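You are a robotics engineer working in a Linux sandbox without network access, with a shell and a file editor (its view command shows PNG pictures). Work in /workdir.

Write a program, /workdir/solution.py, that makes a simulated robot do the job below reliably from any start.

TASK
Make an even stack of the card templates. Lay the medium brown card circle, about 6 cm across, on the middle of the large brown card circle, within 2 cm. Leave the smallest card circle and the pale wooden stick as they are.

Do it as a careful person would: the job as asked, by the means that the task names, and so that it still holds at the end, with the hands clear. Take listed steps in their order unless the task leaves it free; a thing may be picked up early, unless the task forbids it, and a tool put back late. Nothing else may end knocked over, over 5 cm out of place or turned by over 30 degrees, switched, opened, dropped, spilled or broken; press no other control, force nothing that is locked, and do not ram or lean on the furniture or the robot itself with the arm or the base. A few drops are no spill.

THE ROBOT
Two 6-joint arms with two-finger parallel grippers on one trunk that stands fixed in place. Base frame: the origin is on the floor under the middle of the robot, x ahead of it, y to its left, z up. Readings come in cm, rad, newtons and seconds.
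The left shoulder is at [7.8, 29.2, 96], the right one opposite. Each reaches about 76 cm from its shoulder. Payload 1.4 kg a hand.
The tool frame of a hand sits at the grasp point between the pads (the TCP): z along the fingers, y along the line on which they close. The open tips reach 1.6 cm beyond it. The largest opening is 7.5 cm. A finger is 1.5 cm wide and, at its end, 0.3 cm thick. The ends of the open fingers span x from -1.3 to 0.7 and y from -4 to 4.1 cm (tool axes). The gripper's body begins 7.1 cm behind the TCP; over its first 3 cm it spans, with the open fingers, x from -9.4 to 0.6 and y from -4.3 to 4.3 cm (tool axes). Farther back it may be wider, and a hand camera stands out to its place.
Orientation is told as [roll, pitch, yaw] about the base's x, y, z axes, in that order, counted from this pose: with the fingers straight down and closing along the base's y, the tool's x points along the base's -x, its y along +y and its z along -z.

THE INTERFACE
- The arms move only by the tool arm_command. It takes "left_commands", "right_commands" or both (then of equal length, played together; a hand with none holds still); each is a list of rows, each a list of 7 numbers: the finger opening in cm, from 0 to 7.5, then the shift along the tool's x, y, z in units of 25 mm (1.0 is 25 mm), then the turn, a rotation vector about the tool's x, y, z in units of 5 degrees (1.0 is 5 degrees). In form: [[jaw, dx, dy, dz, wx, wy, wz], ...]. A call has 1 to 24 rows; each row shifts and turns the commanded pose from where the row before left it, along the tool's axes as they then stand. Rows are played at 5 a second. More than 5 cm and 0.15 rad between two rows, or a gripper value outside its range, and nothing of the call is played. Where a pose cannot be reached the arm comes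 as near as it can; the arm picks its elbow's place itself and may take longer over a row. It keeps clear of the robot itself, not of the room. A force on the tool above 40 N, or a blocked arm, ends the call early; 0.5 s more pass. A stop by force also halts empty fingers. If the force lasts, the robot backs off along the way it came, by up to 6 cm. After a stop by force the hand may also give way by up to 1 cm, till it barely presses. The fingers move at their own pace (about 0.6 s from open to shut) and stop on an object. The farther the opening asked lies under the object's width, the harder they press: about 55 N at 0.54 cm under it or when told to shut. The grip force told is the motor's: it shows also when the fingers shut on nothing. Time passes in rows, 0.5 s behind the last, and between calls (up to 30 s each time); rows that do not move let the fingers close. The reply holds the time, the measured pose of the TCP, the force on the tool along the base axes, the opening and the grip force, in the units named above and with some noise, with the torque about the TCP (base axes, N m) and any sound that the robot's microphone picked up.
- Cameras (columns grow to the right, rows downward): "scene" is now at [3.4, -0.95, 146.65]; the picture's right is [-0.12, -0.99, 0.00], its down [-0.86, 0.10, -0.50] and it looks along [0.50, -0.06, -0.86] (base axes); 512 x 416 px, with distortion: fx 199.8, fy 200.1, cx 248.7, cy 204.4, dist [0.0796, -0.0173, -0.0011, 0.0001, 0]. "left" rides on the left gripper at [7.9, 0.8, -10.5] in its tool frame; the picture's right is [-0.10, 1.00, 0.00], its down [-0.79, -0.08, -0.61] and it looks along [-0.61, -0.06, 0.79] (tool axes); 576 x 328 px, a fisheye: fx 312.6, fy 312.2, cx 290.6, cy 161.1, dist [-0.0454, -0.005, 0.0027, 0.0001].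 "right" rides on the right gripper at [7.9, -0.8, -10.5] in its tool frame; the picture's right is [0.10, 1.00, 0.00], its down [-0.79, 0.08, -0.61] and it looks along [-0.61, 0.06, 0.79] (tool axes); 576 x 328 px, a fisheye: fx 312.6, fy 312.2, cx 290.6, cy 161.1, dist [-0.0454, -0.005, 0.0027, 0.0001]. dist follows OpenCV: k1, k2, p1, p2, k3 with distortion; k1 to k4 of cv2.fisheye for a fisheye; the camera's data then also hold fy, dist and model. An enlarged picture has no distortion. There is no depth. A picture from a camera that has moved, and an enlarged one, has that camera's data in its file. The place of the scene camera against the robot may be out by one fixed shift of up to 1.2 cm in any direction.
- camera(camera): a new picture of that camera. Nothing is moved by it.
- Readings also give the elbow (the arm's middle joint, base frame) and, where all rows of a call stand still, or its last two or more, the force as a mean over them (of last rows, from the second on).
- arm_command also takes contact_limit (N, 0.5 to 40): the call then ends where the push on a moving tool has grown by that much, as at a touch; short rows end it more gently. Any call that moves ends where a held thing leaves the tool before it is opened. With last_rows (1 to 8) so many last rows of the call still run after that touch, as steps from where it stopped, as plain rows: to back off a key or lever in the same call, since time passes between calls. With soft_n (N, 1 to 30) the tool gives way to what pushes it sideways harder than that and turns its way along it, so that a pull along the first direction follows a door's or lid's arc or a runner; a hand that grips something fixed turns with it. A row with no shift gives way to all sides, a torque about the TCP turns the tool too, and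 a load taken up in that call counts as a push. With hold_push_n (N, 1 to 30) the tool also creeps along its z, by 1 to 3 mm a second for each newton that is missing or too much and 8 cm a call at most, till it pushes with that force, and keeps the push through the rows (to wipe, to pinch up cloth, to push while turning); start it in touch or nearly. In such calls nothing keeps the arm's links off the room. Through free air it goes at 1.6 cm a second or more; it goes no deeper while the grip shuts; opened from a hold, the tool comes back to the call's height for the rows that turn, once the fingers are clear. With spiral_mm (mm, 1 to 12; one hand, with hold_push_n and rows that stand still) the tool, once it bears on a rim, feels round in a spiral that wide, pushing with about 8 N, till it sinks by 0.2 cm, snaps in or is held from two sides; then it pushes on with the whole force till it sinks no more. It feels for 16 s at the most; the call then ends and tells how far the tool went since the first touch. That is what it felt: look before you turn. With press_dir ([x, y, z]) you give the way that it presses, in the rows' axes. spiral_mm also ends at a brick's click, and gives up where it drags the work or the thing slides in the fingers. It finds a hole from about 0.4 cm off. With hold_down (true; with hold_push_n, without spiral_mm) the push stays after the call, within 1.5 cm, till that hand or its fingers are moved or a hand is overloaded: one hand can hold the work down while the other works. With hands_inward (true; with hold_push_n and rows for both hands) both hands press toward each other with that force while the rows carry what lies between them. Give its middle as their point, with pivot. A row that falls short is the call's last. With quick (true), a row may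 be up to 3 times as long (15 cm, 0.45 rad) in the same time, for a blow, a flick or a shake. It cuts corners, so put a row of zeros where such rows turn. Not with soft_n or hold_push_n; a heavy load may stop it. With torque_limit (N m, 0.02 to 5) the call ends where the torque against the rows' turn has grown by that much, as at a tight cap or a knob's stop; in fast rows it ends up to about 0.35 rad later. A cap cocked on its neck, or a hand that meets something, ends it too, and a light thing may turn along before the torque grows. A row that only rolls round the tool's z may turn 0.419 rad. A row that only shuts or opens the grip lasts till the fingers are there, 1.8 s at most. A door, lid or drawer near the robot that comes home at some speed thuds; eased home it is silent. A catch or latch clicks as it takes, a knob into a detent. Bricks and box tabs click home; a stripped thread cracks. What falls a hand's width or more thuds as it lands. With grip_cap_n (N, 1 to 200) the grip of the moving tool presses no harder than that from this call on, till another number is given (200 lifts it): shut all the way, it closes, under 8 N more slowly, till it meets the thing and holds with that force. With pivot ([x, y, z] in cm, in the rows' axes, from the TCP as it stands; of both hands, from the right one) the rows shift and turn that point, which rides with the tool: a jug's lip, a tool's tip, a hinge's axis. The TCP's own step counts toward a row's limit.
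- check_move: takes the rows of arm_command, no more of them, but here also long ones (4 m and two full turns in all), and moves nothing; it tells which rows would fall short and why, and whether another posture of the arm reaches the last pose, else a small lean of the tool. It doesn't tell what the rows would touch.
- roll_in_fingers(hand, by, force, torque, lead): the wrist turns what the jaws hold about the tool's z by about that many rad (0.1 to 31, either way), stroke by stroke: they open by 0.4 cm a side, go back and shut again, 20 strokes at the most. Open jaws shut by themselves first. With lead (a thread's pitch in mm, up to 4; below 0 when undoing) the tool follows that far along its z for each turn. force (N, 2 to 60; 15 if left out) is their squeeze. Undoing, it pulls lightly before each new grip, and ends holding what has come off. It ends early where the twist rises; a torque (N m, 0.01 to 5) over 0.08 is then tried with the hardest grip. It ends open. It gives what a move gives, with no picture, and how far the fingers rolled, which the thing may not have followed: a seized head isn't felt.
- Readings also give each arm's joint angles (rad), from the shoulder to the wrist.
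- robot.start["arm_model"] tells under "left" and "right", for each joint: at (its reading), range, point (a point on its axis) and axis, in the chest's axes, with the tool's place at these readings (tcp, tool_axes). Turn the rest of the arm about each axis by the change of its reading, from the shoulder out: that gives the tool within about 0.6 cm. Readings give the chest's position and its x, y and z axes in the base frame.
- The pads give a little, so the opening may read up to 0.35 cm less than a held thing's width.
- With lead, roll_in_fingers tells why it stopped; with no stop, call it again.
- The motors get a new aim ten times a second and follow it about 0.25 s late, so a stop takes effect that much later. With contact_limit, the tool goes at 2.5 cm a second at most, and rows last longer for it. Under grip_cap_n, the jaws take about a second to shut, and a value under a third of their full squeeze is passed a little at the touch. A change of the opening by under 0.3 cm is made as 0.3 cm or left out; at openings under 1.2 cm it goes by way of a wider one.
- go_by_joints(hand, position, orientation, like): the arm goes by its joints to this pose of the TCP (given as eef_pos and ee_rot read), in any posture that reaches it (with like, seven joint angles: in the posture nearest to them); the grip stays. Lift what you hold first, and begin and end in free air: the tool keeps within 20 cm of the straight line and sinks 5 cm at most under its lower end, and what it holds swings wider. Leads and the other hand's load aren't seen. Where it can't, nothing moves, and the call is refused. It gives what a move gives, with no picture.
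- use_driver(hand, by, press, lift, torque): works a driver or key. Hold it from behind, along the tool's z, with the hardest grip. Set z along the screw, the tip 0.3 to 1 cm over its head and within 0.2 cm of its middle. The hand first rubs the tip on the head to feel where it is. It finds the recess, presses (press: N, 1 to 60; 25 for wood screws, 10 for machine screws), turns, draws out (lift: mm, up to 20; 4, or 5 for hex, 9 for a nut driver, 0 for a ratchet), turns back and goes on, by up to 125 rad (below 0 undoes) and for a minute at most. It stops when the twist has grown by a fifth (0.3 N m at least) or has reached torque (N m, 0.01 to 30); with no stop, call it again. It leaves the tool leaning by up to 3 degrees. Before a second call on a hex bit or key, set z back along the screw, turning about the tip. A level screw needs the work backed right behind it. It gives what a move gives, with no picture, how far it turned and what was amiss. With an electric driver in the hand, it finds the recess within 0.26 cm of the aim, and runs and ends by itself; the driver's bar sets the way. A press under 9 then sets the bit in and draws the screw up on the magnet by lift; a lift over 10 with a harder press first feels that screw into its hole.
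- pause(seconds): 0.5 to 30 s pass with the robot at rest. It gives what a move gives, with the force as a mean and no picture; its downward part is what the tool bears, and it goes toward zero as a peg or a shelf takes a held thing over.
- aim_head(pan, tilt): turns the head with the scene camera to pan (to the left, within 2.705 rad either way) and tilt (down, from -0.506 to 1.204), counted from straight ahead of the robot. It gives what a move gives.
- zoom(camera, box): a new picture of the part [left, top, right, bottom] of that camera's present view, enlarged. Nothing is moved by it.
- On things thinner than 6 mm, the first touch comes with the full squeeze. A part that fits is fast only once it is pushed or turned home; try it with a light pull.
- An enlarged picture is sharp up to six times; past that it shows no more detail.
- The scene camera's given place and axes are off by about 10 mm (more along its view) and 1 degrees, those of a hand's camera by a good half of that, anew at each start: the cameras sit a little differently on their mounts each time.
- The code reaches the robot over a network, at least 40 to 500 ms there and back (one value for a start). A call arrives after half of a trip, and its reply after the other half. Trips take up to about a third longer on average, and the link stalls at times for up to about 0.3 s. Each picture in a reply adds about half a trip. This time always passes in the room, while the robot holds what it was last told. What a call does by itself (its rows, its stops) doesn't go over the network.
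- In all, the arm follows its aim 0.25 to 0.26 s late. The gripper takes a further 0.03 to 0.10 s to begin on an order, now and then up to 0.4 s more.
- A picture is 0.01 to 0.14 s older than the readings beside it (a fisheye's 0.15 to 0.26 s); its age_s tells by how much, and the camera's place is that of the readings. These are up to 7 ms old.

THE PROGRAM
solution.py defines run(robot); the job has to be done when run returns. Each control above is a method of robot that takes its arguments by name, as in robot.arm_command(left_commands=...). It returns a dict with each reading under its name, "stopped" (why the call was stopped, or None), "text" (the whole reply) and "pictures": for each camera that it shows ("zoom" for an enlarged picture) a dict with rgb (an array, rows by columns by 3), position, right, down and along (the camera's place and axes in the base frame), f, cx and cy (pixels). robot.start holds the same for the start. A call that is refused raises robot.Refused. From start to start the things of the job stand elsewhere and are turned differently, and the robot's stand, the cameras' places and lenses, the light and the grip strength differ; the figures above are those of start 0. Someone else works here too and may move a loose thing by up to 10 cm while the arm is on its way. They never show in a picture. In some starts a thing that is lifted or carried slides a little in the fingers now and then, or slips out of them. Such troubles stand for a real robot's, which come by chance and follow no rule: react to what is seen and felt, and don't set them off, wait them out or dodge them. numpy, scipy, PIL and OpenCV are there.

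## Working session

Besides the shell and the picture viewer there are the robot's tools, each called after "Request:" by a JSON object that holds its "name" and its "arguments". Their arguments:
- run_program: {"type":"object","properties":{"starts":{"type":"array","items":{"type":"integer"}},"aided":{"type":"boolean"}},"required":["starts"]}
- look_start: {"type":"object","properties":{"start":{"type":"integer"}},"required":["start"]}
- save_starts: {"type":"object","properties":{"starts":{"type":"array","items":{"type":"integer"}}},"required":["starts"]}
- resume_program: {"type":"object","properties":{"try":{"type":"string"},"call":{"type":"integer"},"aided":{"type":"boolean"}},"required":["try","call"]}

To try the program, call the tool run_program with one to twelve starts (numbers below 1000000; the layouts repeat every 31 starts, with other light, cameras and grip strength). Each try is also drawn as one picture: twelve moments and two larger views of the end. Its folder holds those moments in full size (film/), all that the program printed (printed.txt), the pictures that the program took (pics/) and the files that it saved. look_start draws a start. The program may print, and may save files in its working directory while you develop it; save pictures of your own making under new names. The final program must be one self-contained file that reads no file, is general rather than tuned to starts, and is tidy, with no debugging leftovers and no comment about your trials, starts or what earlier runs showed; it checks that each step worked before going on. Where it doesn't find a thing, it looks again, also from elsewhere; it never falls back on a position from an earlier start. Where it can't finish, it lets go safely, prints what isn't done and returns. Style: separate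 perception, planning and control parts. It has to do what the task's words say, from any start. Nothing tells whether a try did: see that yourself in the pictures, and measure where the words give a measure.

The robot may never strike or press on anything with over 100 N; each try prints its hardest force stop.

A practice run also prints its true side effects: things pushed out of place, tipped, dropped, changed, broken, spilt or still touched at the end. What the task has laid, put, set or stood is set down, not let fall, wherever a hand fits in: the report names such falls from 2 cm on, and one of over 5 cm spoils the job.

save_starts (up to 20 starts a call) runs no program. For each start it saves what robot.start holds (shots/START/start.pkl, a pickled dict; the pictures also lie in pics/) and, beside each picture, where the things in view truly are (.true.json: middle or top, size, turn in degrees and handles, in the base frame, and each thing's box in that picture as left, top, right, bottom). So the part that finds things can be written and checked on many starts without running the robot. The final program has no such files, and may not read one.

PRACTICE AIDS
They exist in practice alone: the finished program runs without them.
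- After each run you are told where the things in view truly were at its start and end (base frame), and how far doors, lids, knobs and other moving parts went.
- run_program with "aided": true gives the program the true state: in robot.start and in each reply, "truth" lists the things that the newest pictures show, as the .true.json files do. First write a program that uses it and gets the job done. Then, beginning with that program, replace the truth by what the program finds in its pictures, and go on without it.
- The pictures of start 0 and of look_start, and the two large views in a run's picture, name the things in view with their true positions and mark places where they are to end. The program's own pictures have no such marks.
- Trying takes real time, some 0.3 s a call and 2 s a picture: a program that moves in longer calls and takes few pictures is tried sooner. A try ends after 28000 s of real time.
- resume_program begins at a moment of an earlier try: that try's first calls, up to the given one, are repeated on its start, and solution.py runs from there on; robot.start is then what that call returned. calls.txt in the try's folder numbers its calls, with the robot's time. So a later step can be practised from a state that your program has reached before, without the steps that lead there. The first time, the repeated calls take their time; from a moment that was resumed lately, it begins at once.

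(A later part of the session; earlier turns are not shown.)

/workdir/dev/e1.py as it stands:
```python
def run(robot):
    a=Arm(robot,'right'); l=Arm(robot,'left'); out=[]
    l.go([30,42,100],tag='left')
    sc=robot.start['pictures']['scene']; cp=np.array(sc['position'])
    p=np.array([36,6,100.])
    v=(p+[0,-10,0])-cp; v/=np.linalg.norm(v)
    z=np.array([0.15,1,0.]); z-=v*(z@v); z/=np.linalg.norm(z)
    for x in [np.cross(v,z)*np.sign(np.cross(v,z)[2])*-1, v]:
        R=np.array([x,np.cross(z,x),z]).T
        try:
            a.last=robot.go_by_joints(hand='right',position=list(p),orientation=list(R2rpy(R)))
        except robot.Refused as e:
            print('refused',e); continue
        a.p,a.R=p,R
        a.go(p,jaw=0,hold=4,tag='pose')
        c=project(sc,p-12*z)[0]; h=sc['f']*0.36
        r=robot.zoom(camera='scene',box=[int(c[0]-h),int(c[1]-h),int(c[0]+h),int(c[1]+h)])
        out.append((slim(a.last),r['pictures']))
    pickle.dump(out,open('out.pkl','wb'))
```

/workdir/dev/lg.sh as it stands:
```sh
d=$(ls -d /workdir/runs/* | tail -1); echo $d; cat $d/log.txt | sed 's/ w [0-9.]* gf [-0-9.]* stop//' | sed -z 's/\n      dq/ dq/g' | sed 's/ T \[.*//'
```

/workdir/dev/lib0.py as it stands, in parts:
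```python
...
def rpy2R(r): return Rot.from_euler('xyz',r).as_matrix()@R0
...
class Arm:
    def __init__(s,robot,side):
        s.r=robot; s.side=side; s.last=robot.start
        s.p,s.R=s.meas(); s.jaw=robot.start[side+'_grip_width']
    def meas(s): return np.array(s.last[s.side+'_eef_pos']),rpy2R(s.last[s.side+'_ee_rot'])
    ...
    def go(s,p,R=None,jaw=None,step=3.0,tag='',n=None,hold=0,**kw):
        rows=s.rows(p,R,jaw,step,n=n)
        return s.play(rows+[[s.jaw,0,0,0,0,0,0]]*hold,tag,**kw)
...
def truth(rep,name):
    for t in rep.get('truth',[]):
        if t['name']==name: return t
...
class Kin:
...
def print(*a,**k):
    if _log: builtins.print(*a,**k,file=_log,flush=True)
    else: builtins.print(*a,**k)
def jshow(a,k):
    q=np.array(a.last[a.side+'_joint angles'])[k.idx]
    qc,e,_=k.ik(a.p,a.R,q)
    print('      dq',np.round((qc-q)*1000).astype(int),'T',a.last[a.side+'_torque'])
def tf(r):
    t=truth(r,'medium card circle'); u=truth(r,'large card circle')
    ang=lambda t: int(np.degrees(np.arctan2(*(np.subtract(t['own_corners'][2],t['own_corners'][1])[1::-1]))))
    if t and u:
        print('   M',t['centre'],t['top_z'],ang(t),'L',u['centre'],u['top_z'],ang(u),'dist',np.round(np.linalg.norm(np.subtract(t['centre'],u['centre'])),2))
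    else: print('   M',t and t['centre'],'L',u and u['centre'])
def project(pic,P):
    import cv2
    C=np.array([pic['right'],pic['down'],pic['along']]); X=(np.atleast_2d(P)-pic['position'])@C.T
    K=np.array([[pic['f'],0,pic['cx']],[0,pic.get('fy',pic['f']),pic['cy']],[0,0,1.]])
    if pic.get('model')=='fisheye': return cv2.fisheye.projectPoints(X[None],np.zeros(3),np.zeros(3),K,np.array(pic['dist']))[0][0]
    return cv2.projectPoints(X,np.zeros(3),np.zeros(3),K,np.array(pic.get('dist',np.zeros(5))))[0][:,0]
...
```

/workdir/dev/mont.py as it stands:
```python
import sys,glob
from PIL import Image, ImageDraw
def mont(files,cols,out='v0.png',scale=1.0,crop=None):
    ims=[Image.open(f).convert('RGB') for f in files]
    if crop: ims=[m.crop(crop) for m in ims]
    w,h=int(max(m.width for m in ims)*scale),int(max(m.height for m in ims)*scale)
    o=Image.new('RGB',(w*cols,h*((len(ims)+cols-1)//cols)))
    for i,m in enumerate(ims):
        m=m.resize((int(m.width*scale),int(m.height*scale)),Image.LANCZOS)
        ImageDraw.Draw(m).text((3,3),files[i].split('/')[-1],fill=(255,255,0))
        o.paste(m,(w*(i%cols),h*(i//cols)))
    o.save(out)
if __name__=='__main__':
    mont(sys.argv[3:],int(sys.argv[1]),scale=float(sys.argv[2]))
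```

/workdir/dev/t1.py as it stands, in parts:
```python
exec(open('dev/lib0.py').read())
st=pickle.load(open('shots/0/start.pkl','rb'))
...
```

Request:
{"name": "run_program", "arguments": {"starts": [9]}}

```text
start 9: the program crashed; ended at 0 s after 1 calls; force stops 0; side effects: none; picture: runs/010_start9/film.png
truly, at the start (base frame, cm): medium card circle middle [50.5, 4.3, 75.3], its own corners [[48.3, 6.5, 75.3], [48.3, 2.2, 75.3], [52.7, 2.2, 75.3], [52.7, 6.5, 75.3]], 100% lying open; large card circle middle [38.0, -5.0, 75.3], its own corners [[32.3, 0.7, 75.3], [32.3, -10.7, 75.3], [43.7, -10.7, 75.3], [43.7, 0.7, 75.3]], 100% lying open; wooden stuffing stick middle [53.2, -9.1, 75.9], turned 168.0 degrees; small card circle middle [54.6, -1.1, 75.3], its own corners [[53.2, 0.3, 75.3], [53.2, -2.5, 75.3], [55.9, -2.5, 75.3], [55.9, 0.3, 75.3]], 100% lying open; lilac felt sheet middle [36.4, 16.4, 75.4], its own corners [[26.8, 27.4, 75.3], [24.7, 5.8, 75.1], [45.6, 3.3, 75.4], [44.8, 29.8, 75.4]], 100% lying open; pink felt sheet middle [37.2, 27.8, 75.4], its own corners [[25.7, 36.0, 75.1], [24.6, 22.8, 75.1], [44.0, 15.4, 75.5], [47.0, 42.1, 75.2]], 100% lying open; cutting mat middle [44.6, 10.6, 75.1], turned -90.0 degrees; short pencil middle [49.5, 14.5, 75.7], turned -78.0 degrees; purple felt offcut middle [55.6, 22.2, 75.5], its own corners [[52.3, 32.8, 75.4], [50.4, 12.1, 75.4], [62.5, 8.7, 75.4], [55.2, 35.2, 75.3]], 100% lying open; metal ruler middle [41.1, -18.3, 75.1], turned 14.0 degrees; pink felt circle middle [27.8, -28.0, 75.1], its own corners [[25.7, -25.9, 75.1], [25.7, -30.1, 75.1], [29.9, -30.1, 75.1], [29.9, -25.9, 75.1]], 100% lying open; drawing compass middle [60.1, 24.9, 75.7], turned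 -90.0 degrees; pink felt circle middle [35.0, -27.5, 75.1], its own corners [[32.9, -25.4, 75.1], [32.9, -29.6, 75.1], [37.1, -29.6, 75.1], [37.1, -25.4, 75.1]], 100% lying open; doll leg middle [52.4, 39.6, 77.1], turned to -0.0 degrees (shut -12.0, open 85.0); small white felt dot middle [41.5, -28.5, 75.1], its own corners [[40.1, -27.1, 75.1], [40.1, -29.9, 75.1], [42.9, -29.9, 75.1], [42.9, -27.1, 75.1]], 100% lying open; blue felt offcut middle [42.1, 46.1, 75.1], its own corners [[32.7, 41.6, 75.1], [30.5, 36.8, 75.1], [48.6, 38.7, 75.1], [49.7, 64.1, 75.1]], 100% lying open
truly, at the end (base frame, cm): medium card circle middle [50.5, 4.3, 75.3], its own corners [[48.3, 6.5, 75.3], [48.3, 2.2, 75.3], [52.7, 2.2, 75.3], [52.7, 6.5, 75.3]], 100% lying open; large card circle middle [38.0, -5.0, 75.3], its own corners [[32.3, 0.7, 75.3], [32.3, -10.7, 75.3], [43.7, -10.7, 75.3], [43.7, 0.7, 75.3]], 100% lying open; wooden stuffing stick middle [53.2, -9.1, 75.9], turned 168.0 degrees; small card circle middle [54.6, -1.1, 75.3], its own corners [[53.2, 0.3, 75.3], [53.2, -2.5, 75.3], [55.9, -2.5, 75.3], [55.9, 0.3, 75.3]], 100% lying open; lilac felt sheet middle [36.4, 16.4, 75.4], its own corners [[26.8, 27.4, 75.3], [24.7, 5.8, 75.1], [45.6, 3.3, 75.4], [44.8, 29.8, 75.4]], 100% lying open; pink felt sheet middle [37.2, 27.8, 75.4], its own corners [[25.7, 36.0, 75.1], [24.6, 22.8, 75.1], [44.0, 15.4, 75.5], [47.0, 42.1, 75.2]], 100% lying open; cutting mat middle [44.6, 10.6, 75.1], turned -90.0 degrees; short pencil middle [49.5, 14.5, 75.7], turned -78.0 degrees; purple felt offcut middle [55.6, 22.2, 75.5], its own corners [[52.3, 32.8, 75.4], [50.4, 12.1, 75.4], [62.5, 8.7, 75.4], [55.2, 35.2, 75.3]], 100% lying open; metal ruler middle [41.1, -18.3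, 75.1], turned 14.0 degrees; pink felt circle middle [27.8, -28.0, 75.1], its own corners [[25.7, -25.9, 75.1], [25.7, -30.1, 75.1], [29.9, -30.1, 75.1], [29.9, -25.9, 75.1]], 100% lying open; drawing compass middle [60.1, 24.9, 75.7], turned -90.0 degrees; pink felt circle middle [35.0, -27.5, 75.1], its own corners [[32.9, -25.4, 75.1], [32.9, -29.6, 75.1], [37.1, -29.6, 75.1], [37.1, -25.4, 75.1]], 100% lying open; doll leg middle [52.4, 39.6, 77.1], turned to -0.0 degrees (shut -12.0, open 85.0); small white felt dot middle [41.5, -28.5, 75.1], its own corners [[40.1, -27.1, 75.1], [40.1, -29.9, 75.1], [42.9, -29.9, 75.1], [42.9, -27.1, 75.1]], 100% lying open; blue felt offcut middle [42.1, 46.1, 75.1], its own corners [[32.7, 41.6, 75.1], [30.5, 36.8, 75.1], [48.6, 38.7, 75.1], [49.7, 64.1, 75.1]], 100% lying open
truly, parts that move: doll leg turns from -12 (shut) to 85 (open) degrees: -0 at the start, -0 to -0 on the way, -0 at the end
Traceback (most recent call last):
  File "solution.py", line 101, in run
    l.go([30,42,100],tag='left')
    ~~~~^^^^^^^^^^^^^^^^^^^^^^^^
  File "solution.py", line 36, in go
    return s.play(rows+[[s.jaw,0,0,0,0,0,0]]*hold,tag,**kw)
           ~~~~~~^^^^^^^^^^^^^^^^^^^^^^^^^^^^^^^^^^^^^^^^^^
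  File "solution.py", line 27, in play
    s.last=s.r.arm_command(**{s.side+'_commands':rows[i:i+24]},**kw)
           ~~~~~~~~~~~~~~~^^^^^^^^^^^^^^^^^^^^^^^^^^^^^^^^^^^^^^^^^^
Refused: 7.51 is not a number from 0 to 7.5
```

```bash
cd /workdir; bash dev/lg.sh | cut -c1-200; cat > dev/t2.py <<'EOF'
exec(open('dev/lib0.py').read())
import glob,cv2
d=sorted(glob.glob('runs/*'))[-1]
out=pickle.load(open(d+'/out.pkl','rb')); ims=[]
for rep,pics in out:
    pic=pics['zoom']; im=cv2.resize(pic['rgb'],None,fx=1.5,fy=1.5,interpolation=cv2.INTER_CUBIC)
    im=(255*(im/255.)**0.6).astype(np.uint8)
    p=np.array(rep['right_eef_pos']); R=rpy2R(rep['right_ee_rot'])
    side=abs(R[:,1]@pic['along'])>0.7
    for zz in range(-25,6,5):
        for xx in range(-10,11,5):
            q=[xx,0,zz] if side else [-4.4,xx,zz]
            u=project(pic,p+R@q)[0]*1.5
            cv2.circle(im,(int(u[0]),int(u[1])),2,(255,0,0),-1); cv2.putText(im,f'{xx},{zz}',(int(u[0])+2,int(u[1])-2),0,0.35,(0,255,0),1)
    ims.append(im)
cv2.imwrite('v0.png',np.hstack(ims)[:,:,::-1])
EOF
python3 dev/t2.py
```

```text
/workdir/runs/010_start9Traceback (most recent call last):
  File "/workdir/dev/t2.py", line 4, in <module>
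    out=pickle.load(open(d+'/out.pkl','rb')); ims=[]
                    ~~~~^^^^^^^^^^^^^^^^^^^
FileNotFoundError: [Errno 2] No such file or directory: 'runs/010_start9/out.pkl'
```

View /workdir/v0.png

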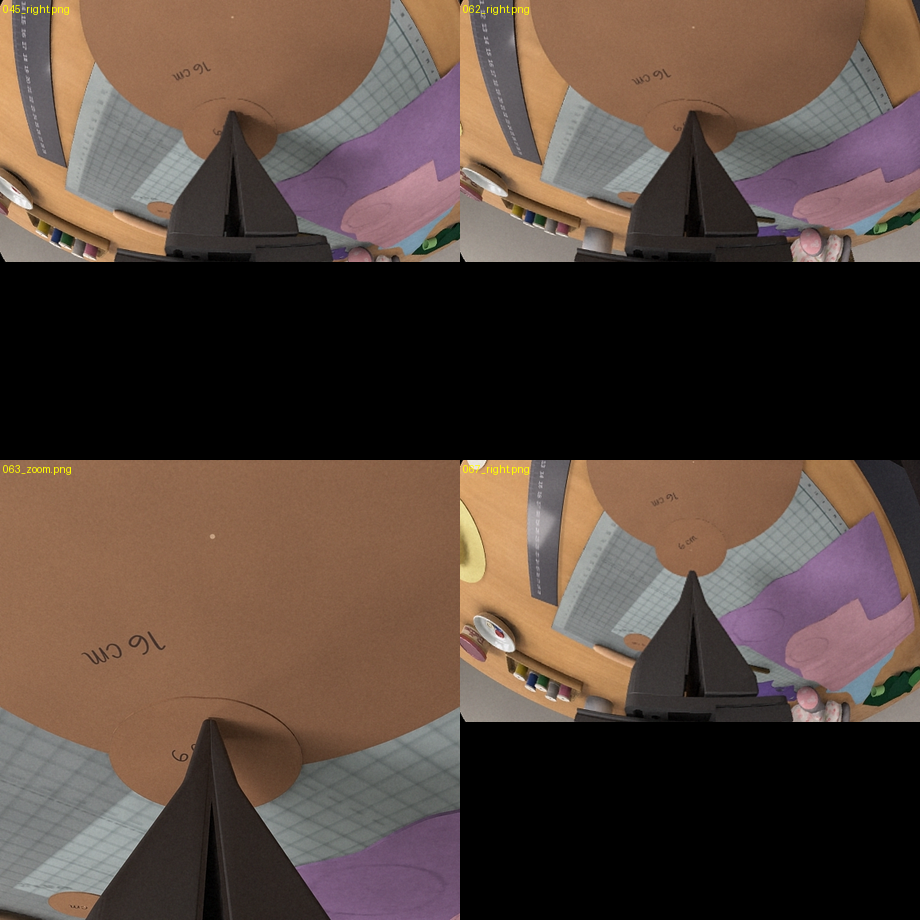

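```bash
cd /workdir; sed -i "s/s.jaw=robot.start\[side+'_grip_width'\]/s.jaw=float(np.clip(robot.start[side+'_grip_width'],0,7.5))/" dev/lib0.py; cat dev/lib0.py dev/e1.py > solution.py
```

```text
(no output)
```

Request:
{"name": "run_program", "arguments": {"starts": [9], "aided": true}}

```text
start 9: the program ran to its end; ended at 10 s after 7 calls; force stops 0; side effects: none; picture: runs/011_start9/film.png
truly, at the start (base frame, cm): medium card circle middle [50.5, 4.3, 75.3], its own corners [[48.3, 6.5, 75.3], [48.3, 2.2, 75.3], [52.7, 2.2, 75.3], [52.7, 6.5, 75.3]], 100% lying open; large card circle middle [38.0, -5.0, 75.3], its own corners [[32.3, 0.7, 75.3], [32.3, -10.7, 75.3], [43.7, -10.7, 75.3], [43.7, 0.7, 75.3]], 100% lying open; wooden stuffing stick middle [53.2, -9.1, 75.9], turned 168.0 degrees; small card circle middle [54.6, -1.1, 75.3], its own corners [[53.2, 0.3, 75.3], [53.2, -2.5, 75.3], [55.9, -2.5, 75.3], [55.9, 0.3, 75.3]], 100% lying open; lilac felt sheet middle [36.4, 16.4, 75.4], its own corners [[26.8, 27.4, 75.3], [24.7, 5.8, 75.1], [45.6, 3.3, 75.4], [44.8, 29.8, 75.4]], 100% lying open; pink felt sheet middle [37.2, 27.8, 75.4], its own corners [[25.7, 36.0, 75.1], [24.6, 22.8, 75.1], [44.0, 15.4, 75.5], [47.0, 42.1, 75.2]], 100% lying open; cutting mat middle [44.6, 10.6, 75.1], turned -90.0 degrees; short pencil middle [49.5, 14.5, 75.7], turned -78.0 degrees; purple felt offcut middle [55.6, 22.2, 75.5], its own corners [[52.3, 32.8, 75.4], [50.4, 12.1, 75.4], [62.5, 8.7, 75.4], [55.2, 35.2, 75.3]], 100% lying open; metal ruler middle [41.1, -18.3, 75.1], turned 14.0 degrees; pink felt circle middle [27.8, -28.0, 75.1], its own corners [[25.7, -25.9, 75.1], [25.7, -30.1, 75.1], [29.9, -30.1, 75.1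], [29.9, -25.9, 75.1]], 100% lying open; drawing compass middle [60.1, 24.9, 75.7], turned -90.0 degrees; pink felt circle middle [35.0, -27.5, 75.1], its own corners [[32.9, -25.4, 75.1], [32.9, -29.6, 75.1], [37.1, -29.6, 75.1], [37.1, -25.4, 75.1]], 100% lying open; doll leg middle [52.4, 39.6, 77.1], turned to -0.0 degrees (shut -12.0, open 85.0); small white felt dot middle [41.5, -28.5, 75.1], its own corners [[40.1, -27.1, 75.1], [40.1, -29.9, 75.1], [42.9, -29.9, 75.1], [42.9, -27.1, 75.1]], 100% lying open; blue felt offcut middle [42.1, 46.1, 75.1], its own corners [[32.7, 41.6, 75.1], [30.5, 36.8, 75.1], [48.6, 38.7, 75.1], [49.7, 64.1, 75.1]], 100% lying open
truly, at the end (base frame, cm): medium card circle middle [50.5, 4.3, 75.3], its own corners [[48.3, 6.5, 75.3], [48.3, 2.2, 75.3], [52.7, 2.2, 75.3], [52.7, 6.5, 75.3]], 100% lying open; large card circle middle [38.0, -5.0, 75.3], its own corners [[32.3, 0.7, 75.3], [32.3, -10.7, 75.3], [43.7, -10.7, 75.3], [43.7, 0.7, 75.3]], 100% lying open; wooden stuffing stick middle [53.2, -9.1, 75.9], turned 168.0 degrees; cutting mat middle [44.6, 10.6, 75.1], turned -90.0 degrees; lilac felt sheet middle [36.4, 16.4, 75.4], its own corners [[26.8, 27.4, 75.3], [24.7, 5.8, 75.1], [45.6, 3.3, 75.4], [44.8, 29.8, 75.4]], 100% lying open; blue felt offcut middle [42.1, 46.1, 75.1], its own corners [[32.7, 41.6, 75.1], [30.5, 36.8, 75.1], [48.6, 38.7, 75.1], [49.7, 64.1, 75.1]], 100% lying open; short pencil middle [49.5, 14.5, 75.7], turned -78.0 degrees; pink felt sheet middle [37.2, 27.8, 75.4], its own corners [[25.7, 36.0, 75.1], [24.6, 22.8, 75.1], [44.0, 15.4, 75.5], [47.0, 42.1, 75.2]], 100% lying open; rolled felt strip middle [40.7, 56.9, 76.3], its own corners [[42.3, 56.2, 77.4], [41.4, 55.6, 75.2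], [39.5, 58.0, 75.4], [40.3, 58.6, 77.5]], 30% lying open; doll ear middle [54.6, 58.9, 97.4], turned to 0.1 degrees (shut -60.0, open 60.0); near doll arm middle [51.5, 54.5, 81.7], turned to 0.0 degrees (shut -40.0, open 170.0); doll leg middle [52.4, 39.6, 77.1], turned to -0.0 degrees (shut -12.0, open 85.0); felt rabbit doll middle [58.0, 53.9, 85.6], turned -90.0 degrees; metal ruler middle [41.1, -18.3, 75.1], turned 14.0 degrees; doll skirt middle [57.7, 51.5, 80.0], its own corners [[52.2, 53.7, 75.7], [51.9, 40.2, 78.5], [61.9, 40.6, 78.3], [62.8, 58.1, 76.1]], 50% lying open; purple felt offcut middle [55.6, 22.2, 75.5], its own corners [[52.3, 32.8, 75.4], [50.4, 12.1, 75.4], [62.5, 8.7, 75.4], [55.2, 35.2, 75.3]], 100% lying open
truly, parts that move: doll leg turns from -12 (shut) to 85 (open) degrees: -0 at the start, -0 to -0 on the way, -0 at the end; doll ear turns from -60 (shut) to 60 (open) degrees: 0.1 at the start, 0.1 to 0.1 on the way, 0.1 at the end; near doll arm turns from -40 (shut) to 170 (open) degrees: 0 at the start, 0 to 0 on the way, 0 at the end
```

```bash
cd /workdir; bash dev/lg.sh | cut -c1-200; python3 dev/t2.py
```

```text
/workdir/runs/011_start9
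left t 2.4 cmd [ 30.  42. 100.] pos [29.72, 41.93, 99.74] rot [0.009, 0.0, 0.002] F [-3.7, -3.0, -4.3] 
pose t 6.4 cmd [ 36.   6. 100.] pos [35.98, 6.15, 100.4] rot [1.625, -0.586, -0.148] F [-3.4, 0.1, 3.1] 
pose t 9.6 cmd [ 36.   6. 100.] pos [36.2, 6.0, 99.82] rot [-1.635, -0.991, 3.079] F [3.8, 0.8, -2.4] 
```

View /workdir/v0.png

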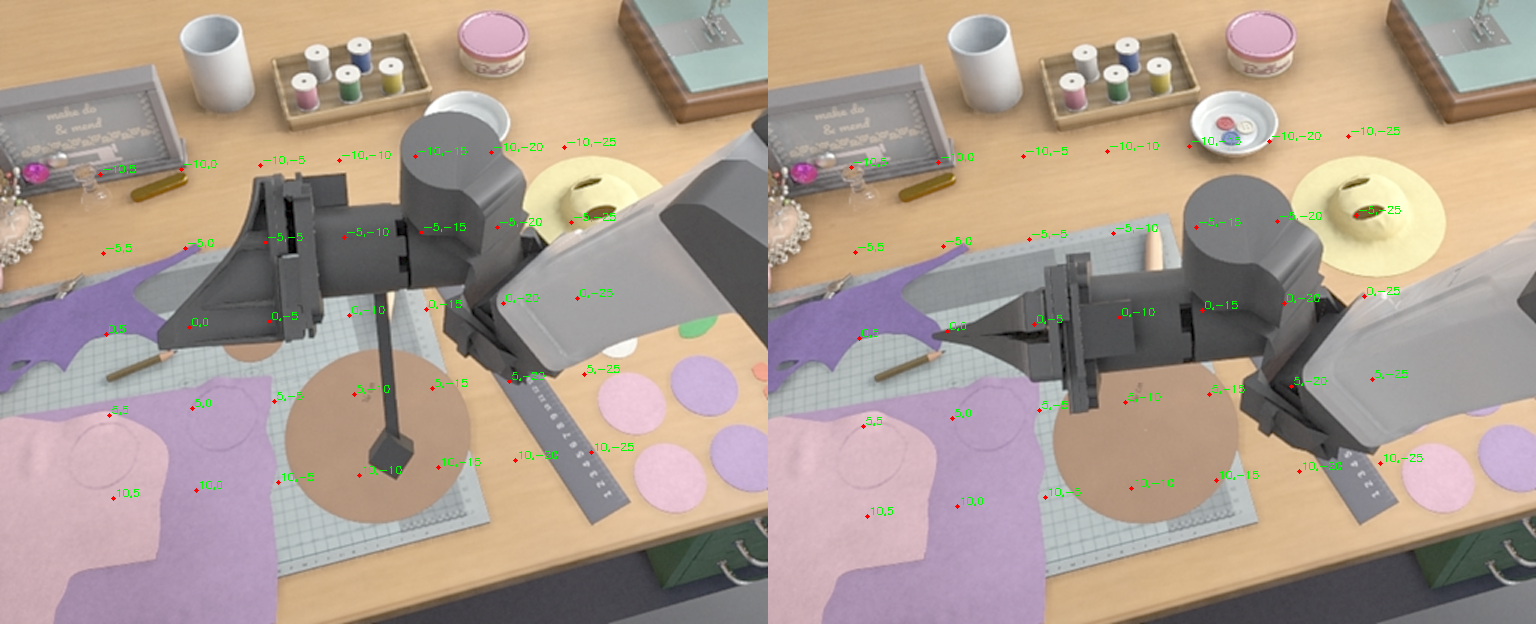

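```bash
cd /workdir; cat >> dev/lib0.py <<'EOF'
def frame(zdir,camaz):
    z=np.array(zdir,float); z/=np.linalg.norm(z)
    x=np.array([np.cos(camaz),np.sin(camaz),0.]); x[2]=-(x[:2]@z[:2])/z[2]; x/=np.linalg.norm(x)
    return np.array([x,np.cross(z,x),z]).T
def unit(az): return np.array([np.cos(az),np.sin(az),0.])
TIP=np.array([-0.3,0,1.6]); DOWN=np.array([0,0,-1.])
def tipgo(a,t,R=None,**k):
    R=a.R if R is None else R
    return a.go(np.array(t)-R@TIP,R,**k)
def tip(a):
    p,R=a.meas(); return p+R@TIP
EOF
cat > dev/e1.py <<'EOF'
def run(robot):
    h=Arm(robot,'right'); s=Arm(robot,'left'); ks=Kin(robot.start,'left'); kh=Kin(robot.start,'right')
    m=np.array(truth(robot.start,'medium card circle')['centre'])
    L=np.array(truth(robot.start,'large card circle')['centre'])
    u=L-m; u[2]=0; u/=np.linalg.norm(u); azu=np.arctan2(u[1],u[0])
    hp=L+6*u
    Rh=frame(DOWN-u*np.tan(np.radians(27)),azu+np.pi/2)
    tipgo(h,hp+[0,0,10],Rh,jaw=0,tag='H')
    tipgo(h,hp+[0,0,2.5],tag='H',hold=1)
    tipgo(h,hp+[0,0,-2.0],step=0.7,tag='Hdown',hold=1); jshow(h,kh)
    tf(robot.camera(camera='right'))
    p=m-1.7*u
    az=np.arctan2(p[1]-30,p[0]-6)
    Rs=frame(DOWN+unit(az)*np.tan(np.radians(22))+u*np.tan(np.radians(15)),azu-np.pi/2)
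    tipgo(s,p+[0,0,8],Rs,jaw=0,tag='S')
    tipgo(s,p+[0,0,2.5],tag='S',hold=1)
    tf(robot.camera(camera='left'))
    tipgo(s,p+[0,0,-1.3],step=0.6,tag='Sdown',hold=1); jshow(s,ks)
    tf(robot.camera(camera='left'))
    for i in range(11):
        r=s.go(s.p+u*1.6,step=0.4,tag='slide',hold=1); jshow(s,ks)
        print('   H',r['right_eef_pos'],r['right_ft_force'],end='')
        if 'out of reach' in r['text']: break
        tf(robot.camera(camera='left'))
    robot.camera(camera='right'); robot.zoom(camera='scene',box=[150,120,350,320])
    p=s.meas()[0]
    s.go([p[0],p[1],p[2]-0.3],step=0.8,tag='relax',hold=2)
    s.go(s.p-u*2+[0,0,7],step=0.8,tag='up')
    r=robot.camera(camera='left'); tf(r)
    h.go(h.p+[0,0,7],step=0.8,tag='up')
    r=robot.camera(camera='left'); tf(r)
EOF
cat dev/lib0.py dev/e1.py > solution.py
```

```text
(no output)
```

Request:
{"name": "run_program", "arguments": {"starts": [9], "aided": true}}

```text
start 9: the program ran to its end; ended at 45 s after 38 calls; force stops 0; side effects: none; picture: runs/012_start9/film.png
truly, at the start (base frame, cm): medium card circle middle [50.5, 4.3, 75.3], its own corners [[48.3, 6.5, 75.3], [48.3, 2.2, 75.3], [52.7, 2.2, 75.3], [52.7, 6.5, 75.3]], 100% lying open; large card circle middle [38.0, -5.0, 75.3], its own corners [[32.3, 0.7, 75.3], [32.3, -10.7, 75.3], [43.7, -10.7, 75.3], [43.7, 0.7, 75.3]], 100% lying open; wooden stuffing stick middle [53.2, -9.1, 75.9], turned 168.0 degrees; small card circle middle [54.6, -1.1, 75.3], its own corners [[53.2, 0.3, 75.3], [53.2, -2.5, 75.3], [55.9, -2.5, 75.3], [55.9, 0.3, 75.3]], 100% lying open; lilac felt sheet middle [36.4, 16.4, 75.4], its own corners [[26.8, 27.4, 75.3], [24.7, 5.8, 75.1], [45.6, 3.3, 75.4], [44.8, 29.8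, 75.4]], 100% lying open; pink felt sheet middle [37.2, 27.8, 75.4], its own corners [[25.7, 36.0, 75.1], [24.6, 22.8, 75.1], [44.0, 15.4, 75.5], [47.0, 42.1, 75.2]], 100% lying open; cutting mat middle [44.6, 10.6, 75.1], turned -90.0 degrees; short pencil middle [49.5, 14.5, 75.7], turned -78.0 degrees; purple felt offcut middle [55.6, 22.2, 75.5], its own corners [[52.3, 32.8, 75.4], [50.4, 12.1, 75.4], [62.5, 8.7, 75.4], [55.2, 35.2, 75.3]], 100% lying open; metal ruler middle [41.1, -18.3, 75.1], turned 14.0 degrees; pink felt circle middle [27.8, -28.0, 75.1], its own corners [[25.7, -25.9, 75.1], [25.7, -30.1, 75.1], [29.9, -30.1, 75.1], [29.9, -25.9, 75.1]], 100% lying open; drawing compass middle [60.1, 24.9, 75.7], turned -90.0 degrees; pink felt circle middle [35.0, -27.5, 75.1], its own corners [[32.9, -25.4, 75.1], [32.9, -29.6, 75.1], [37.1, -29.6, 75.1], [37.1, -25.4, 75.1]], 100% lying open; doll leg middle [52.4, 39.6, 77.1], turned to -0.0 degrees (shut -12.0, open 85.0); small white felt dot middle [41.5, -28.5, 75.1], its own corners [[40.1, -27.1, 75.1], [40.1, -29.9, 75.1], [42.9, -29.9, 75.1], [42.9, -27.1, 75.1]], 100% lying open; blue felt offcut middle [42.1, 46.1, 75.1], its own corners [[32.7, 41.6, 75.1], [30.5, 36.8, 75.1], [48.6, 38.7, 75.1], [49.7, 64.1, 75.1]], 100% lying open
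truly, at the end (base frame, cm): medium card circle middle [46.2, 0.8, 75.3], its own corners [[49.1, -0.2, 75.3], [47.3, 3.7, 75.3], [43.4, 1.9, 75.3], [45.2, -2.0, 75.3]], 100% lying open; large card circle middle [39.6, -8.2, 75.4], its own corners [[37.8, -0.3, 75.5], [31.7, -10.0, 75.5], [41.3, -16.1, 75.3], [47.5, -6.5, 75.4]], 100% lying open; wooden stuffing stick middle [53.5, -8.5, 75.9], turned 159.0 degrees; small card circle middle [54.6, -1.1, 75.3], its own corners [[53.3, 0.3, 75.3], [53.2, -2.4, 75.3], [56.0, -2.5, 75.3], [56.0, 0.2, 75.3]], 100% lying open; metal ruler middle [41.1, -18.3, 75.1], turned 14.0 degrees; cutting mat middle [44.6, 10.6, 75.1], turned -90.0 degrees; pink felt circle middle [35.0, -27.5, 75.1], its own corners [[32.9, -25.4, 75.1], [32.9, -29.6, 75.1], [37.1, -29.6, 75.1], [37.1, -25.4, 75.1]], 100% lying open; short pencil middle [49.5, 14.5, 75.7], turned -78.0 degrees; pink felt circle middle [27.8, -28.0, 75.1], its own corners [[25.7, -25.9, 75.1], [25.7, -30.1, 75.1], [29.9, -30.1, 75.1], [29.9, -25.9, 75.1]], 100% lying open; lilac felt sheet middle [36.4, 16.4, 75.4], its own corners [[26.8, 27.4, 75.3], [24.7, 5.8, 75.1], [45.6, 3.3, 75.5], [44.8, 29.8, 75.4]], 100% lying open; small white felt dot middle [41.5, -28.5, 75.1], its own corners [[40.1, -27.1, 75.1], [40.1, -29.9, 75.1], [42.9, -29.9, 75.1], [42.9, -27.1, 75.1]], 100% lying open; lilac felt circle middle [35.0, -34.5, 75.1], its own corners [[32.9, -32.4, 75.1], [32.9, -36.6, 75.1], [37.1, -36.6, 75.1], [37.1, -32.4, 75.1]], 100% lying open; lilac felt circle middle [27.8, -35.0, 75.1], its own corners [[25.7, -32.9, 75.1], [25.7, -37.1, 75.1], [29.9, -37.1, 75.1], [29.9, -32.9, 75.1]], 100% lying open; purple felt offcut middle [55.6, 22.2, 75.5], its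 own corners [[52.3, 32.8, 75.4], [50.4, 12.1, 75.4], [62.5, 8.7, 75.4], [55.2, 35.2, 75.3]], 100% lying open; light felt leaf middle [41.5, -37.1, 75.1], its own corners [[40.2, -34.6, 75.1], [40.8, -38.4, 75.1], [42.8, -39.5, 75.1], [42.2, -35.6, 75.1]], 100% lying open; brass pattern weight middle [71.0, 11.9, 75.4], turned -76.0 degrees
truly, parts that move: doll leg turns from -12 (shut) to 85 (open) degrees: -0 at the start, -0 to -0 on the way, -0 at the end
```

```bash
cd /workdir; bash dev/lg.sh | cut -c1-300; d=$(ls -d runs/* | tail -1); python3 dev/mont.py 3 0.75 $(ls $d/pics/*.png | tail -n +4 | sed -n '1p;3p;6p;8p;11p;14p;15p;18p') $(ls $d/pics/*zoom*.png)
```

```text
/workdir/runs/012_start9
H t 4.2 cmd [32.78 -9.26 86.73] pos [32.57, -9.24, 86.52] rot [-0.461, 0.003, 2.208] F [1.8, 2.4, -0.6] 
H t 5.6 cmd [32.78 -9.26 79.23] pos [32.86, -9.02, 79.58] rot [-0.48, 0.0, 2.206] F [0.2, 2.6, 1.0] 
Hdown t 7.9 cmd [32.78 -9.26 74.73] pos [34.11, -8.25, 76.58] rot [-0.547, 0.009, 2.201] F [-3.0, -1.1, 10.6]  dq [ -5  41   8  23 -28  -1]
   M [50.5, 4.3, 75.3] 75.3 0 L [39.4, -4.2, 75.3] 75.3 0 dist 13.98
S t 10.4 cmd [51.49  6.07 84.69] pos [51.4, 6.58, 85.1] rot [-0.085, -0.344, -0.922] F [-13.1, 5.8, -1.2] 
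S t 11.6 cmd [51.49  6.07 79.19] pos [51.68, 6.36, 79.99] rot [-0.08, -0.356, -0.923] F [0.0, 0.8, 1.0] 
   M [50.5, 4.3, 75.3] 75.3 0 L [39.5, -4.2, 75.3] 75.3 0 dist 13.9
Sdown t 14.0 cmd [51.49  6.07 75.39] pos [51.94, 6.15, 76.89] rot [-0.078, -0.359, -0.925] F [-2.1, 1.5, 4.0]  dq [  2  25  16 -26  -9  -5]
   M [50.5, 4.3, 75.3] 75.3 0 L [39.5, -4.2, 75.3] 75.3 0 dist 13.9
slide t 16.0 cmd [50.2   5.11 75.39] pos [51.71, 5.54, 76.87] rot [-0.046, -0.373, -0.937] F [4.7, -0.3, 6.6]  dq [ 12  17  28  -7 -27  11]
   H [34.23, -8.21, 76.58] [-2.6, -1.5, 9.5]   M [50.4, 3.8, 75.3] 75.3 0 L [39.5, -4.2, 75.3] 75.3 0 dist 13.52
slide t 18.1 cmd [48.92  4.16 75.39] pos [51.21, 4.6, 76.85] rot [-0.03, -0.396, -0.941] F [6.1, 0.4, 3.3]  dq [ 19  14  29  19 -30  15]
   H [34.23, -8.22, 76.58] [-1.9, -2.6, 8.8]   M [50.0, 2.7, 75.3] 75.3 0 L [39.5, -4.2, 75.3] 75.3 0 dist 12.56
slide t 20.1 cmd [47.63  3.2  75.39] pos [50.25, 3.53, 76.82] rot [-0.023, -0.407, -0.943] F [6.2, 0.4, 3.3]  dq [ 21  13  29  33 -31  17]
   H [34.24, -8.22, 76.58] [-3.4, -2.0, 10.2]   M [49.1, 1.6, 75.3] 75.3 1 L [39.6, -4.2, 75.3] 75.3 0 dist 11.13
slide t 22.1 cmd [46.35  2.25 75.39] pos [49.07, 2.43, 76.81] rot [-0.011, -0.408, -0.946] F [5.2, -0.8, 2.9]  dq [ 16  13  28  38 -45  17]
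   H [34.28, -8.19, 76.58] [-1.8, -1.6, 8.2]   M [49.7, 0.2, 75.3] 75.3 59 L [40.4, -6.0, 75.3] 75.3 -19 dist 11.18
slide t 24.1 cmd [45.07  1.29 75.39] pos [47.6, 1.38, 76.82] rot [-0.023, -0.41, -0.942] F [4.0, 0.5, 3.1]  dq [ 16  16  23  37 -36  17]
   H [34.28, -8.15, 76.59] [-2.2, -1.6, 8.0]   M [49.3, 0.0, 75.3] 75.3 104 L [40.6, -7.0, 75.3] 75.3 -29 dist 11.17
slide t 26.2 cmd [43.78  0.34 75.39] pos [46.57, 0.39, 76.85] rot [-0.019, -0.415, -0.941] F [8.8, -1.5, 2.1]  dq [ 19  14  26  39 -40  18]
   H [34.29, -8.15, 76.59] [-2.0, -1.0, 8.1]   M [48.4, 0.4, 75.3] 75.3 144 L [40.6, -7.6, 75.3] 75.3 -35 dist 11.17
slide t 28.2 cmd [42.5  -0.62 75.39] pos [45.81, -0.2, 76.82] rot [-0.002, -0.419, -0.941] F [6.7, 0.2, 2.7]  dq [ 27  12  27  44 -54  25]
   H [34.29, -8.15, 76.59] [-2.9, -1.2, 8.7]   M [47.1, 1.0, 75.3] 75.3 -172 L [40.6, -8.0, 75.3] 75.3 -38 dist 11.1
slide t 30.2 cmd [41.22 -1.57 75.39] pos [45.06, -0.79, 76.77] rot [0.017, -0.417, -0.939] F [7.3, 1.2, 1.7]  dq [ 34  10  32  44 -74  31]
   H [34.29, -8.17, 76.58] [-3.3, -1.7, 9.0]   M [47.0, 1.0, 75.4] 75.4 -170 L [40.6, -8.1, 75.3] 75.3 -38 dist 11.13
slide t 32.3 cmd [39.93 -2.53 75.39] pos [44.39, -1.39, 76.77] rot [0.046, -0.42, -0.941] F [8.1, 1.3, 2.2]  dq [ 40  11  27  55 -99  38]
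   H [34.29, -8.2, 76.58] [-4.9, -1.6, 10.7]   M [46.2, 0.6, 75.4] 75.4 -166 L [40.4, -8.3, 76.3] 77.2 -41 dist 10.66
slide t 34.3 cmd [38.65 -3.48 75.39] pos [43.75, -1.97, 76.75] rot [0.063, -0.426, -0.935] F [8.2, 2.9, 2.4]  dq [  51   11   27   60 -118   43]
   H [34.3, -8.27, 76.57] [-4.0, -1.0, 10.9]   M [45.5, 0.1, 75.4] 75.5 -164 L [40.2, -8.4, 76.8] 78.0 -42 dist 10.11
slide t 36.4 cmd [37.36 -4.44 75.39] pos [42.88, -2.68, 76.78] rot [0.079, -0.426, -0.93] F [10.2, 2.6, 2.4]  dq [  56    8   29   58 -134   47]
   H [34.31, -8.32, 76.57] [-4.1, -2.4, 10.6]   M [44.8, -0.6, 75.4] 75.4 -165 L [39.9, -8.7, 77.3] 78.8 -44 dist 9.66
relax t 39.7 cmd [42.88 -2.68 76.48] pos [43.63, -2.34, 76.97] rot [-0.063, -0.368, -0.93] F [-4.2, 4.1, 1.3] 
up t 42.3 cmd [44.48 -1.49 83.48] pos [44.12, -1.38, 82.35] rot [-0.089, -0.328, -0.925] F [0.3, -0.4, -2.0] 
   M [46.3, 0.8, 75.3] 75.3 -155 L [40.6, -8.3, 75.4] 75.6 -40 dist 10.74
up t 45.0 cmd [32.78 -9.26 81.73] pos [32.61, -9.59, 81.24] rot [-0.461, 0.007, 2.211] F [0.9, 0.1, -2.7] 
   M [46.2, 0.8, 75.3] 75.3 -155 L [39.6, -8.2, 75.4] 75.5 -32 dist 11.16
```

View /workdir/v0.png

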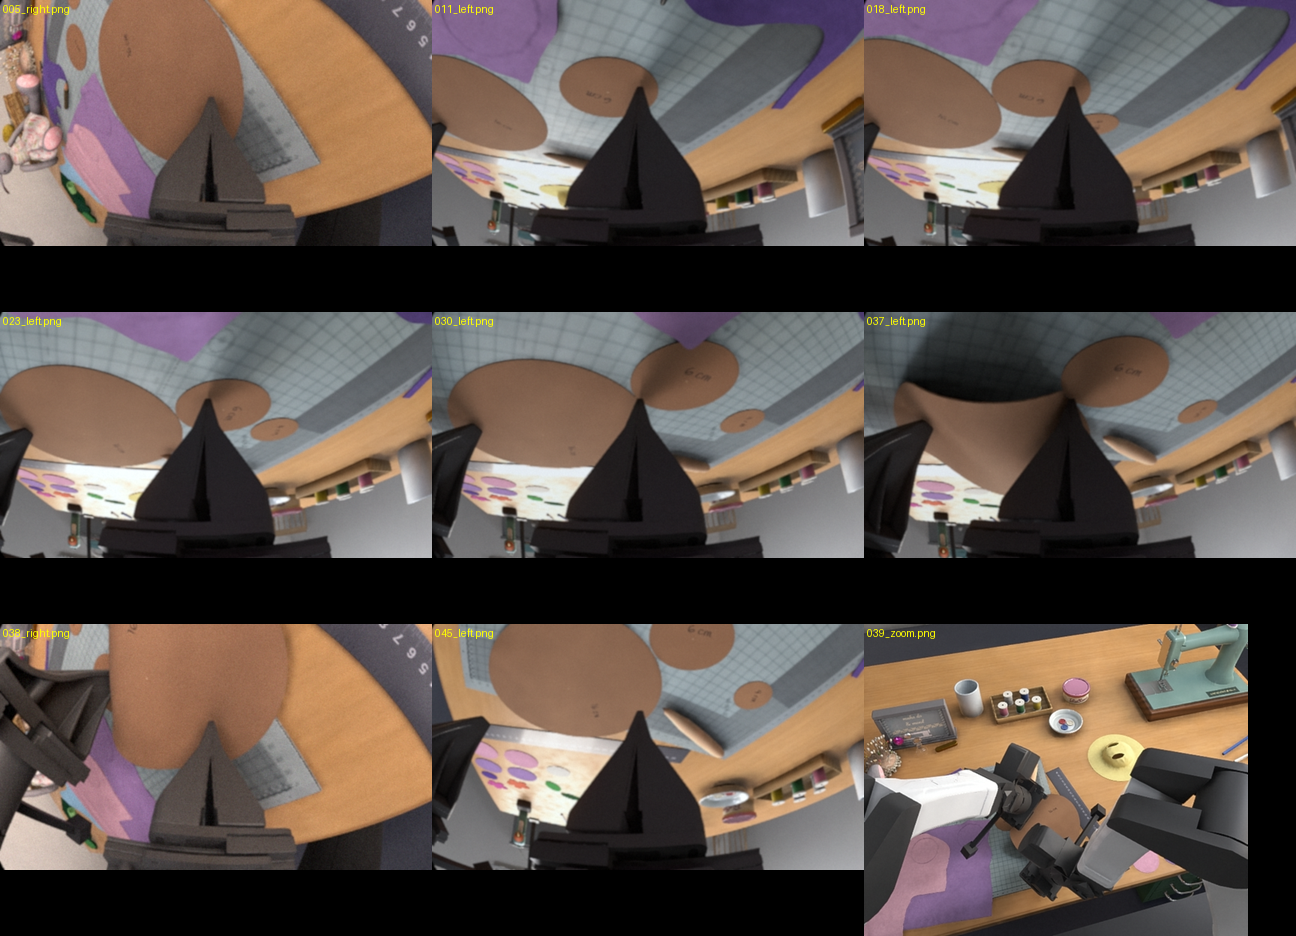

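```bash
cd /workdir; cat > dev/per0.py <<'EOF'
import cv2
from scipy.optimize import least_squares
from scipy.ndimage import gaussian_filter1d
class View:
    def __init__(s,pic):
        s.rgb=pic['rgb'].astype(np.float32); s.o=np.array(pic['position'],float)
        s.C=np.array([pic['right'],pic['down'],pic['along']],float)
        s.K=np.array([[pic['f'],0,pic['cx']],[0,pic.get('fy',pic['f']),pic['cy']],[0,0,1.]])
        s.fish=pic.get('model')=='fisheye'; s.D=np.array(pic.get('dist',np.zeros(5)),float)
        g=cv2.GaussianBlur(s.rgb,(0,0),0.8)+4
        s.warm=np.log(g[...,0]/g[...,2]); s.light=np.log(g.mean(2))
    def px(s,P):
        P=np.asarray(P,float); X=(P.reshape(-1,3)-s.o)@s.C.T
        z=np.maximum(X[:,2],1e-3); xy=X[:,:2]/z[:,None]; r=np.maximum(np.hypot(*xy.T),1e-9); k=s.D
        if s.fish:
            t=np.arctan(r); xy=xy*(t*(1+k[0]*t**2+k[1]*t**4+k[2]*t**6+k[3]*t**8)/r)[:,None]
        else: xy=xy*(1+k[0]*r**2+k[1]*r**4+k[4]*r**6)[:,None]
        uv=xy*np.diag(s.K)[:2]+s.K[:2,2]; uv[X[:,2]<1]=-1e3
        return uv.reshape(P.shape[:-1]+(2,))
    def rays(s,uv):
        uv=np.asarray(uv,float).reshape(-1,1,2)
        xy=(cv2.fisheye.undistortPoints if s.fish else cv2.undistortPoints)(uv,s.K,s.D).reshape(-1,2)
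        return np.c_[xy,np.ones(len(xy))]@s.C
    def hit(s,rays,c,n):
        return s.o+rays*(((c-s.o)@n)/(rays@n))[:,None]
    def sample(s,img,P):
        uv=s.px(P).astype(np.float32)
        return cv2.remap(img,uv[...,0],uv[...,1],cv2.INTER_LINEAR,borderMode=cv2.BORDER_CONSTANT,borderValue=(np.nan,)*3)
def plane_axes(n):
    a=np.cross([0,1.,0],n); a/=np.linalg.norm(a); return a,np.cross(n,a)
def fit_disc(v,c0,r,search=2.5):
    c0=np.array(c0,float); res=0.1*max(1,r/3); h=int((r*1.3+search)/res)
    g=np.arange(-h,h+1)*res; X,Y=np.meshgrid(g,g)
    w=v.sample(v.warm,np.dstack([X+c0[0],Y+c0[1],0*X+c0[2]]))
    ok=np.isfinite(w); w=np.where(ok,np.clip(w,0,0.6),0.3).astype(np.float32)
    hh=int(r*1.3/res); d=np.hypot(*np.meshgrid(*[np.arange(-hh,hh+1)*res]*2))
    inn=(d<r*0.95)&(d>r*0.5); out=(d>r*1.05)&(d<r*1.3)
    ker=(inn/inn.sum()-out/out.sum()).astype(np.float32)
    sc=cv2.matchTemplate(w,ker,cv2.TM_CCORR); j,i=np.unravel_index(sc.argmax(),sc.shape)
    c=c0+[(i+hh-h)*res,(j+hh-h)*res,0]; n=np.array([0,0,1.]); x=np.r_[c,0,0]
    th=np.linspace(0,2*np.pi,120,endpoint=False)
    for win,sig in[(0.3*r,0.08*r),(0.2*r,0.04*r),(0.3,0.05),(0.25,0.04)]:
        a,b=plane_axes(n); dirs=np.cos(th)[:,None]*a+np.sin(th)[:,None]*b
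        t=np.linspace(-win,win,41); P=c+dirs[:,None]*(r+t)[None,:,None]
        W=v.sample(v.warm,P); Li=v.sample(v.light,P)
        dW=-gaussian_filter1d(np.nan_to_num(W),1.5,axis=1,order=1,mode='nearest'); k=dW[:,3:-3].argmax(1)+3
        I=np.arange(len(th))
        step=W[I,np.maximum(k-8,0)]-W[I,np.minimum(k+8,40)]; dl=Li[I,np.minimum(k+8,40)]-Li[I,np.maximum(k-8,0)]
        good=np.isfinite(W).all(1)&(step>0.2)&(dl>-0.35)
        if good.sum()<15: return None
        rays=v.rays(v.px(P[I,k][good]))
        def f(x):
            n=np.r_[x[3:],1]; n/=np.linalg.norm(n)
            return np.r_[(np.linalg.norm(v.hit(rays,x[:3],n)-x[:3],axis=1)-r)/sig,x[3:]/0.07,(x[2]-c0[2])/1.5]
        sol=least_squares(f,x,loss='cauchy'); x=sol.x; c=x[:3]; n=np.r_[x[3:],1]; n/=np.linalg.norm(n)
    return dict(c=c,n=n,support=(np.abs(sol.fun[:-3])<2).sum()/len(th))
def tip_pixel(v,guess):
    u,w=np.round(v.px(guess)).astype(int); s=int(v.K[0,0]*0.11)
    sub=cv2.GaussianBlur(v.rgb[max(w-s,0):w+2*s,u-s:u+s,0],(0,0),0.7)
    dark=np.median(sub[-s//3:,s-s//3:s+s//3]); bright=np.median(sub[:s//3])
    n,lab=cv2.connectedComponents((sub<dark+0.3*(bright-dark)).astype(np.uint8))
    k=np.bincount(lab[-1][lab[-1]>0]).argmax(); ys,xs=np.nonzero(lab==k); top=ys<=ys.min()+1
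    return np.array([xs[top].mean()+u-s,ys.min()+max(w-s,0)])
EOF
cat > dev/t3.py <<'EOF'
exec(open('dev/lib0.py').read()); exec(open('dev/per0.py').read())
import json,sys
def load(f):
    p=json.load(open(f[:-4]+'.json')); p['rgb']=cv2.imread(f)[:,:,::-1]; return p
ims=[]
for f,m in [('runs/012_start9/pics/011_left.png',[50.5,4.3]),('runs/012_start9/pics/018_left.png',[49.1,1.6]),('runs/003_start1/pics/007_right.png',[45.5,-5.7]),('runs/003_start1/pics/019_right.png',[41.9,-8.7])]:
    p=load(f); v=View(p); t=time.time(); d=fit_disc(v,m+[75.35],3.1); print(d,time.time()-t)
    Ct=np.array([[-0.1 if 'left' in f else .1,1,0],[-0.79,-0.08 if 'left' in f else .08,-0.61],[-0.61,-0.06 if 'left' in f else .06,0.79]])
    R=v.C.T@Ct; tcp=v.o-R@[7.9,0.8 if 'left' in f else -0.8,-10.5]
    tp=tip_pixel(v,tcp+R@[0.3,0,1.6]); print(tp,v.px(tcp+R@[0.3,0,1.6]),v.hit(v.rays(tp),d['c'],d['n'])[0]-d['c'])
    im=np.ascontiguousarray(p['rgb']); a,b=plane_axes(d['n'])
    for t in np.linspace(0,6.28,40):
        u=v.px(d['c']+3.1*(np.cos(t)*a+np.sin(t)*b)); im[int(round(u[1])),int(round(u[0]))]=(0,255,0)
    im[int(tp[1]),int(round(tp[0]))]=(255,0,0)
    ims.append(cv2.resize(im[50:190,150:400],None,fx=2,fy=2,interpolation=cv2.INTER_NEAREST))
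cv2.imwrite('v0.png',np.vstack([np.hstack(ims[:2]),np.hstack(ims[2:])])[:,:,::-1])
EOF
python3 dev/t3.py
```

```text
{'c': array([49.52,  4.63, 74.99]), 'n': array([ 0.07, -0.  ,  1.  ]), 'support': np.float64(0.875)} 0.021820068359375
[277.23 116.  ] [289.73 132.41] [ 1.55  1.35 -0.1 ]
{'c': array([48.04,  1.92, 74.81]), 'n': array([ 0.07, -0.01,  1.  ]), 'support': np.float64(0.825)} 0.01692819595336914
[277.23 116.  ] [289.72 132.39] [ 1.51  1.34 -0.09]
{'c': array([46.03, -4.66, 75.35]), 'n': array([-0.02, -0.04,  1.  ]), 'support': np.float64(0.9)} 0.014511823654174805
[290.5 137. ] [291.47 132.42] [ 0.45 -0.71 -0.02]
{'c': array([42.15, -8.07, 75.53]), 'n': array([-0.01, -0.03,  1.  ]), 'support': np.float64(0.8)} 0.015417337417602539
[291.69 138.  ] [291.5  132.45] [ 0.46 -0.62 -0.02]
```

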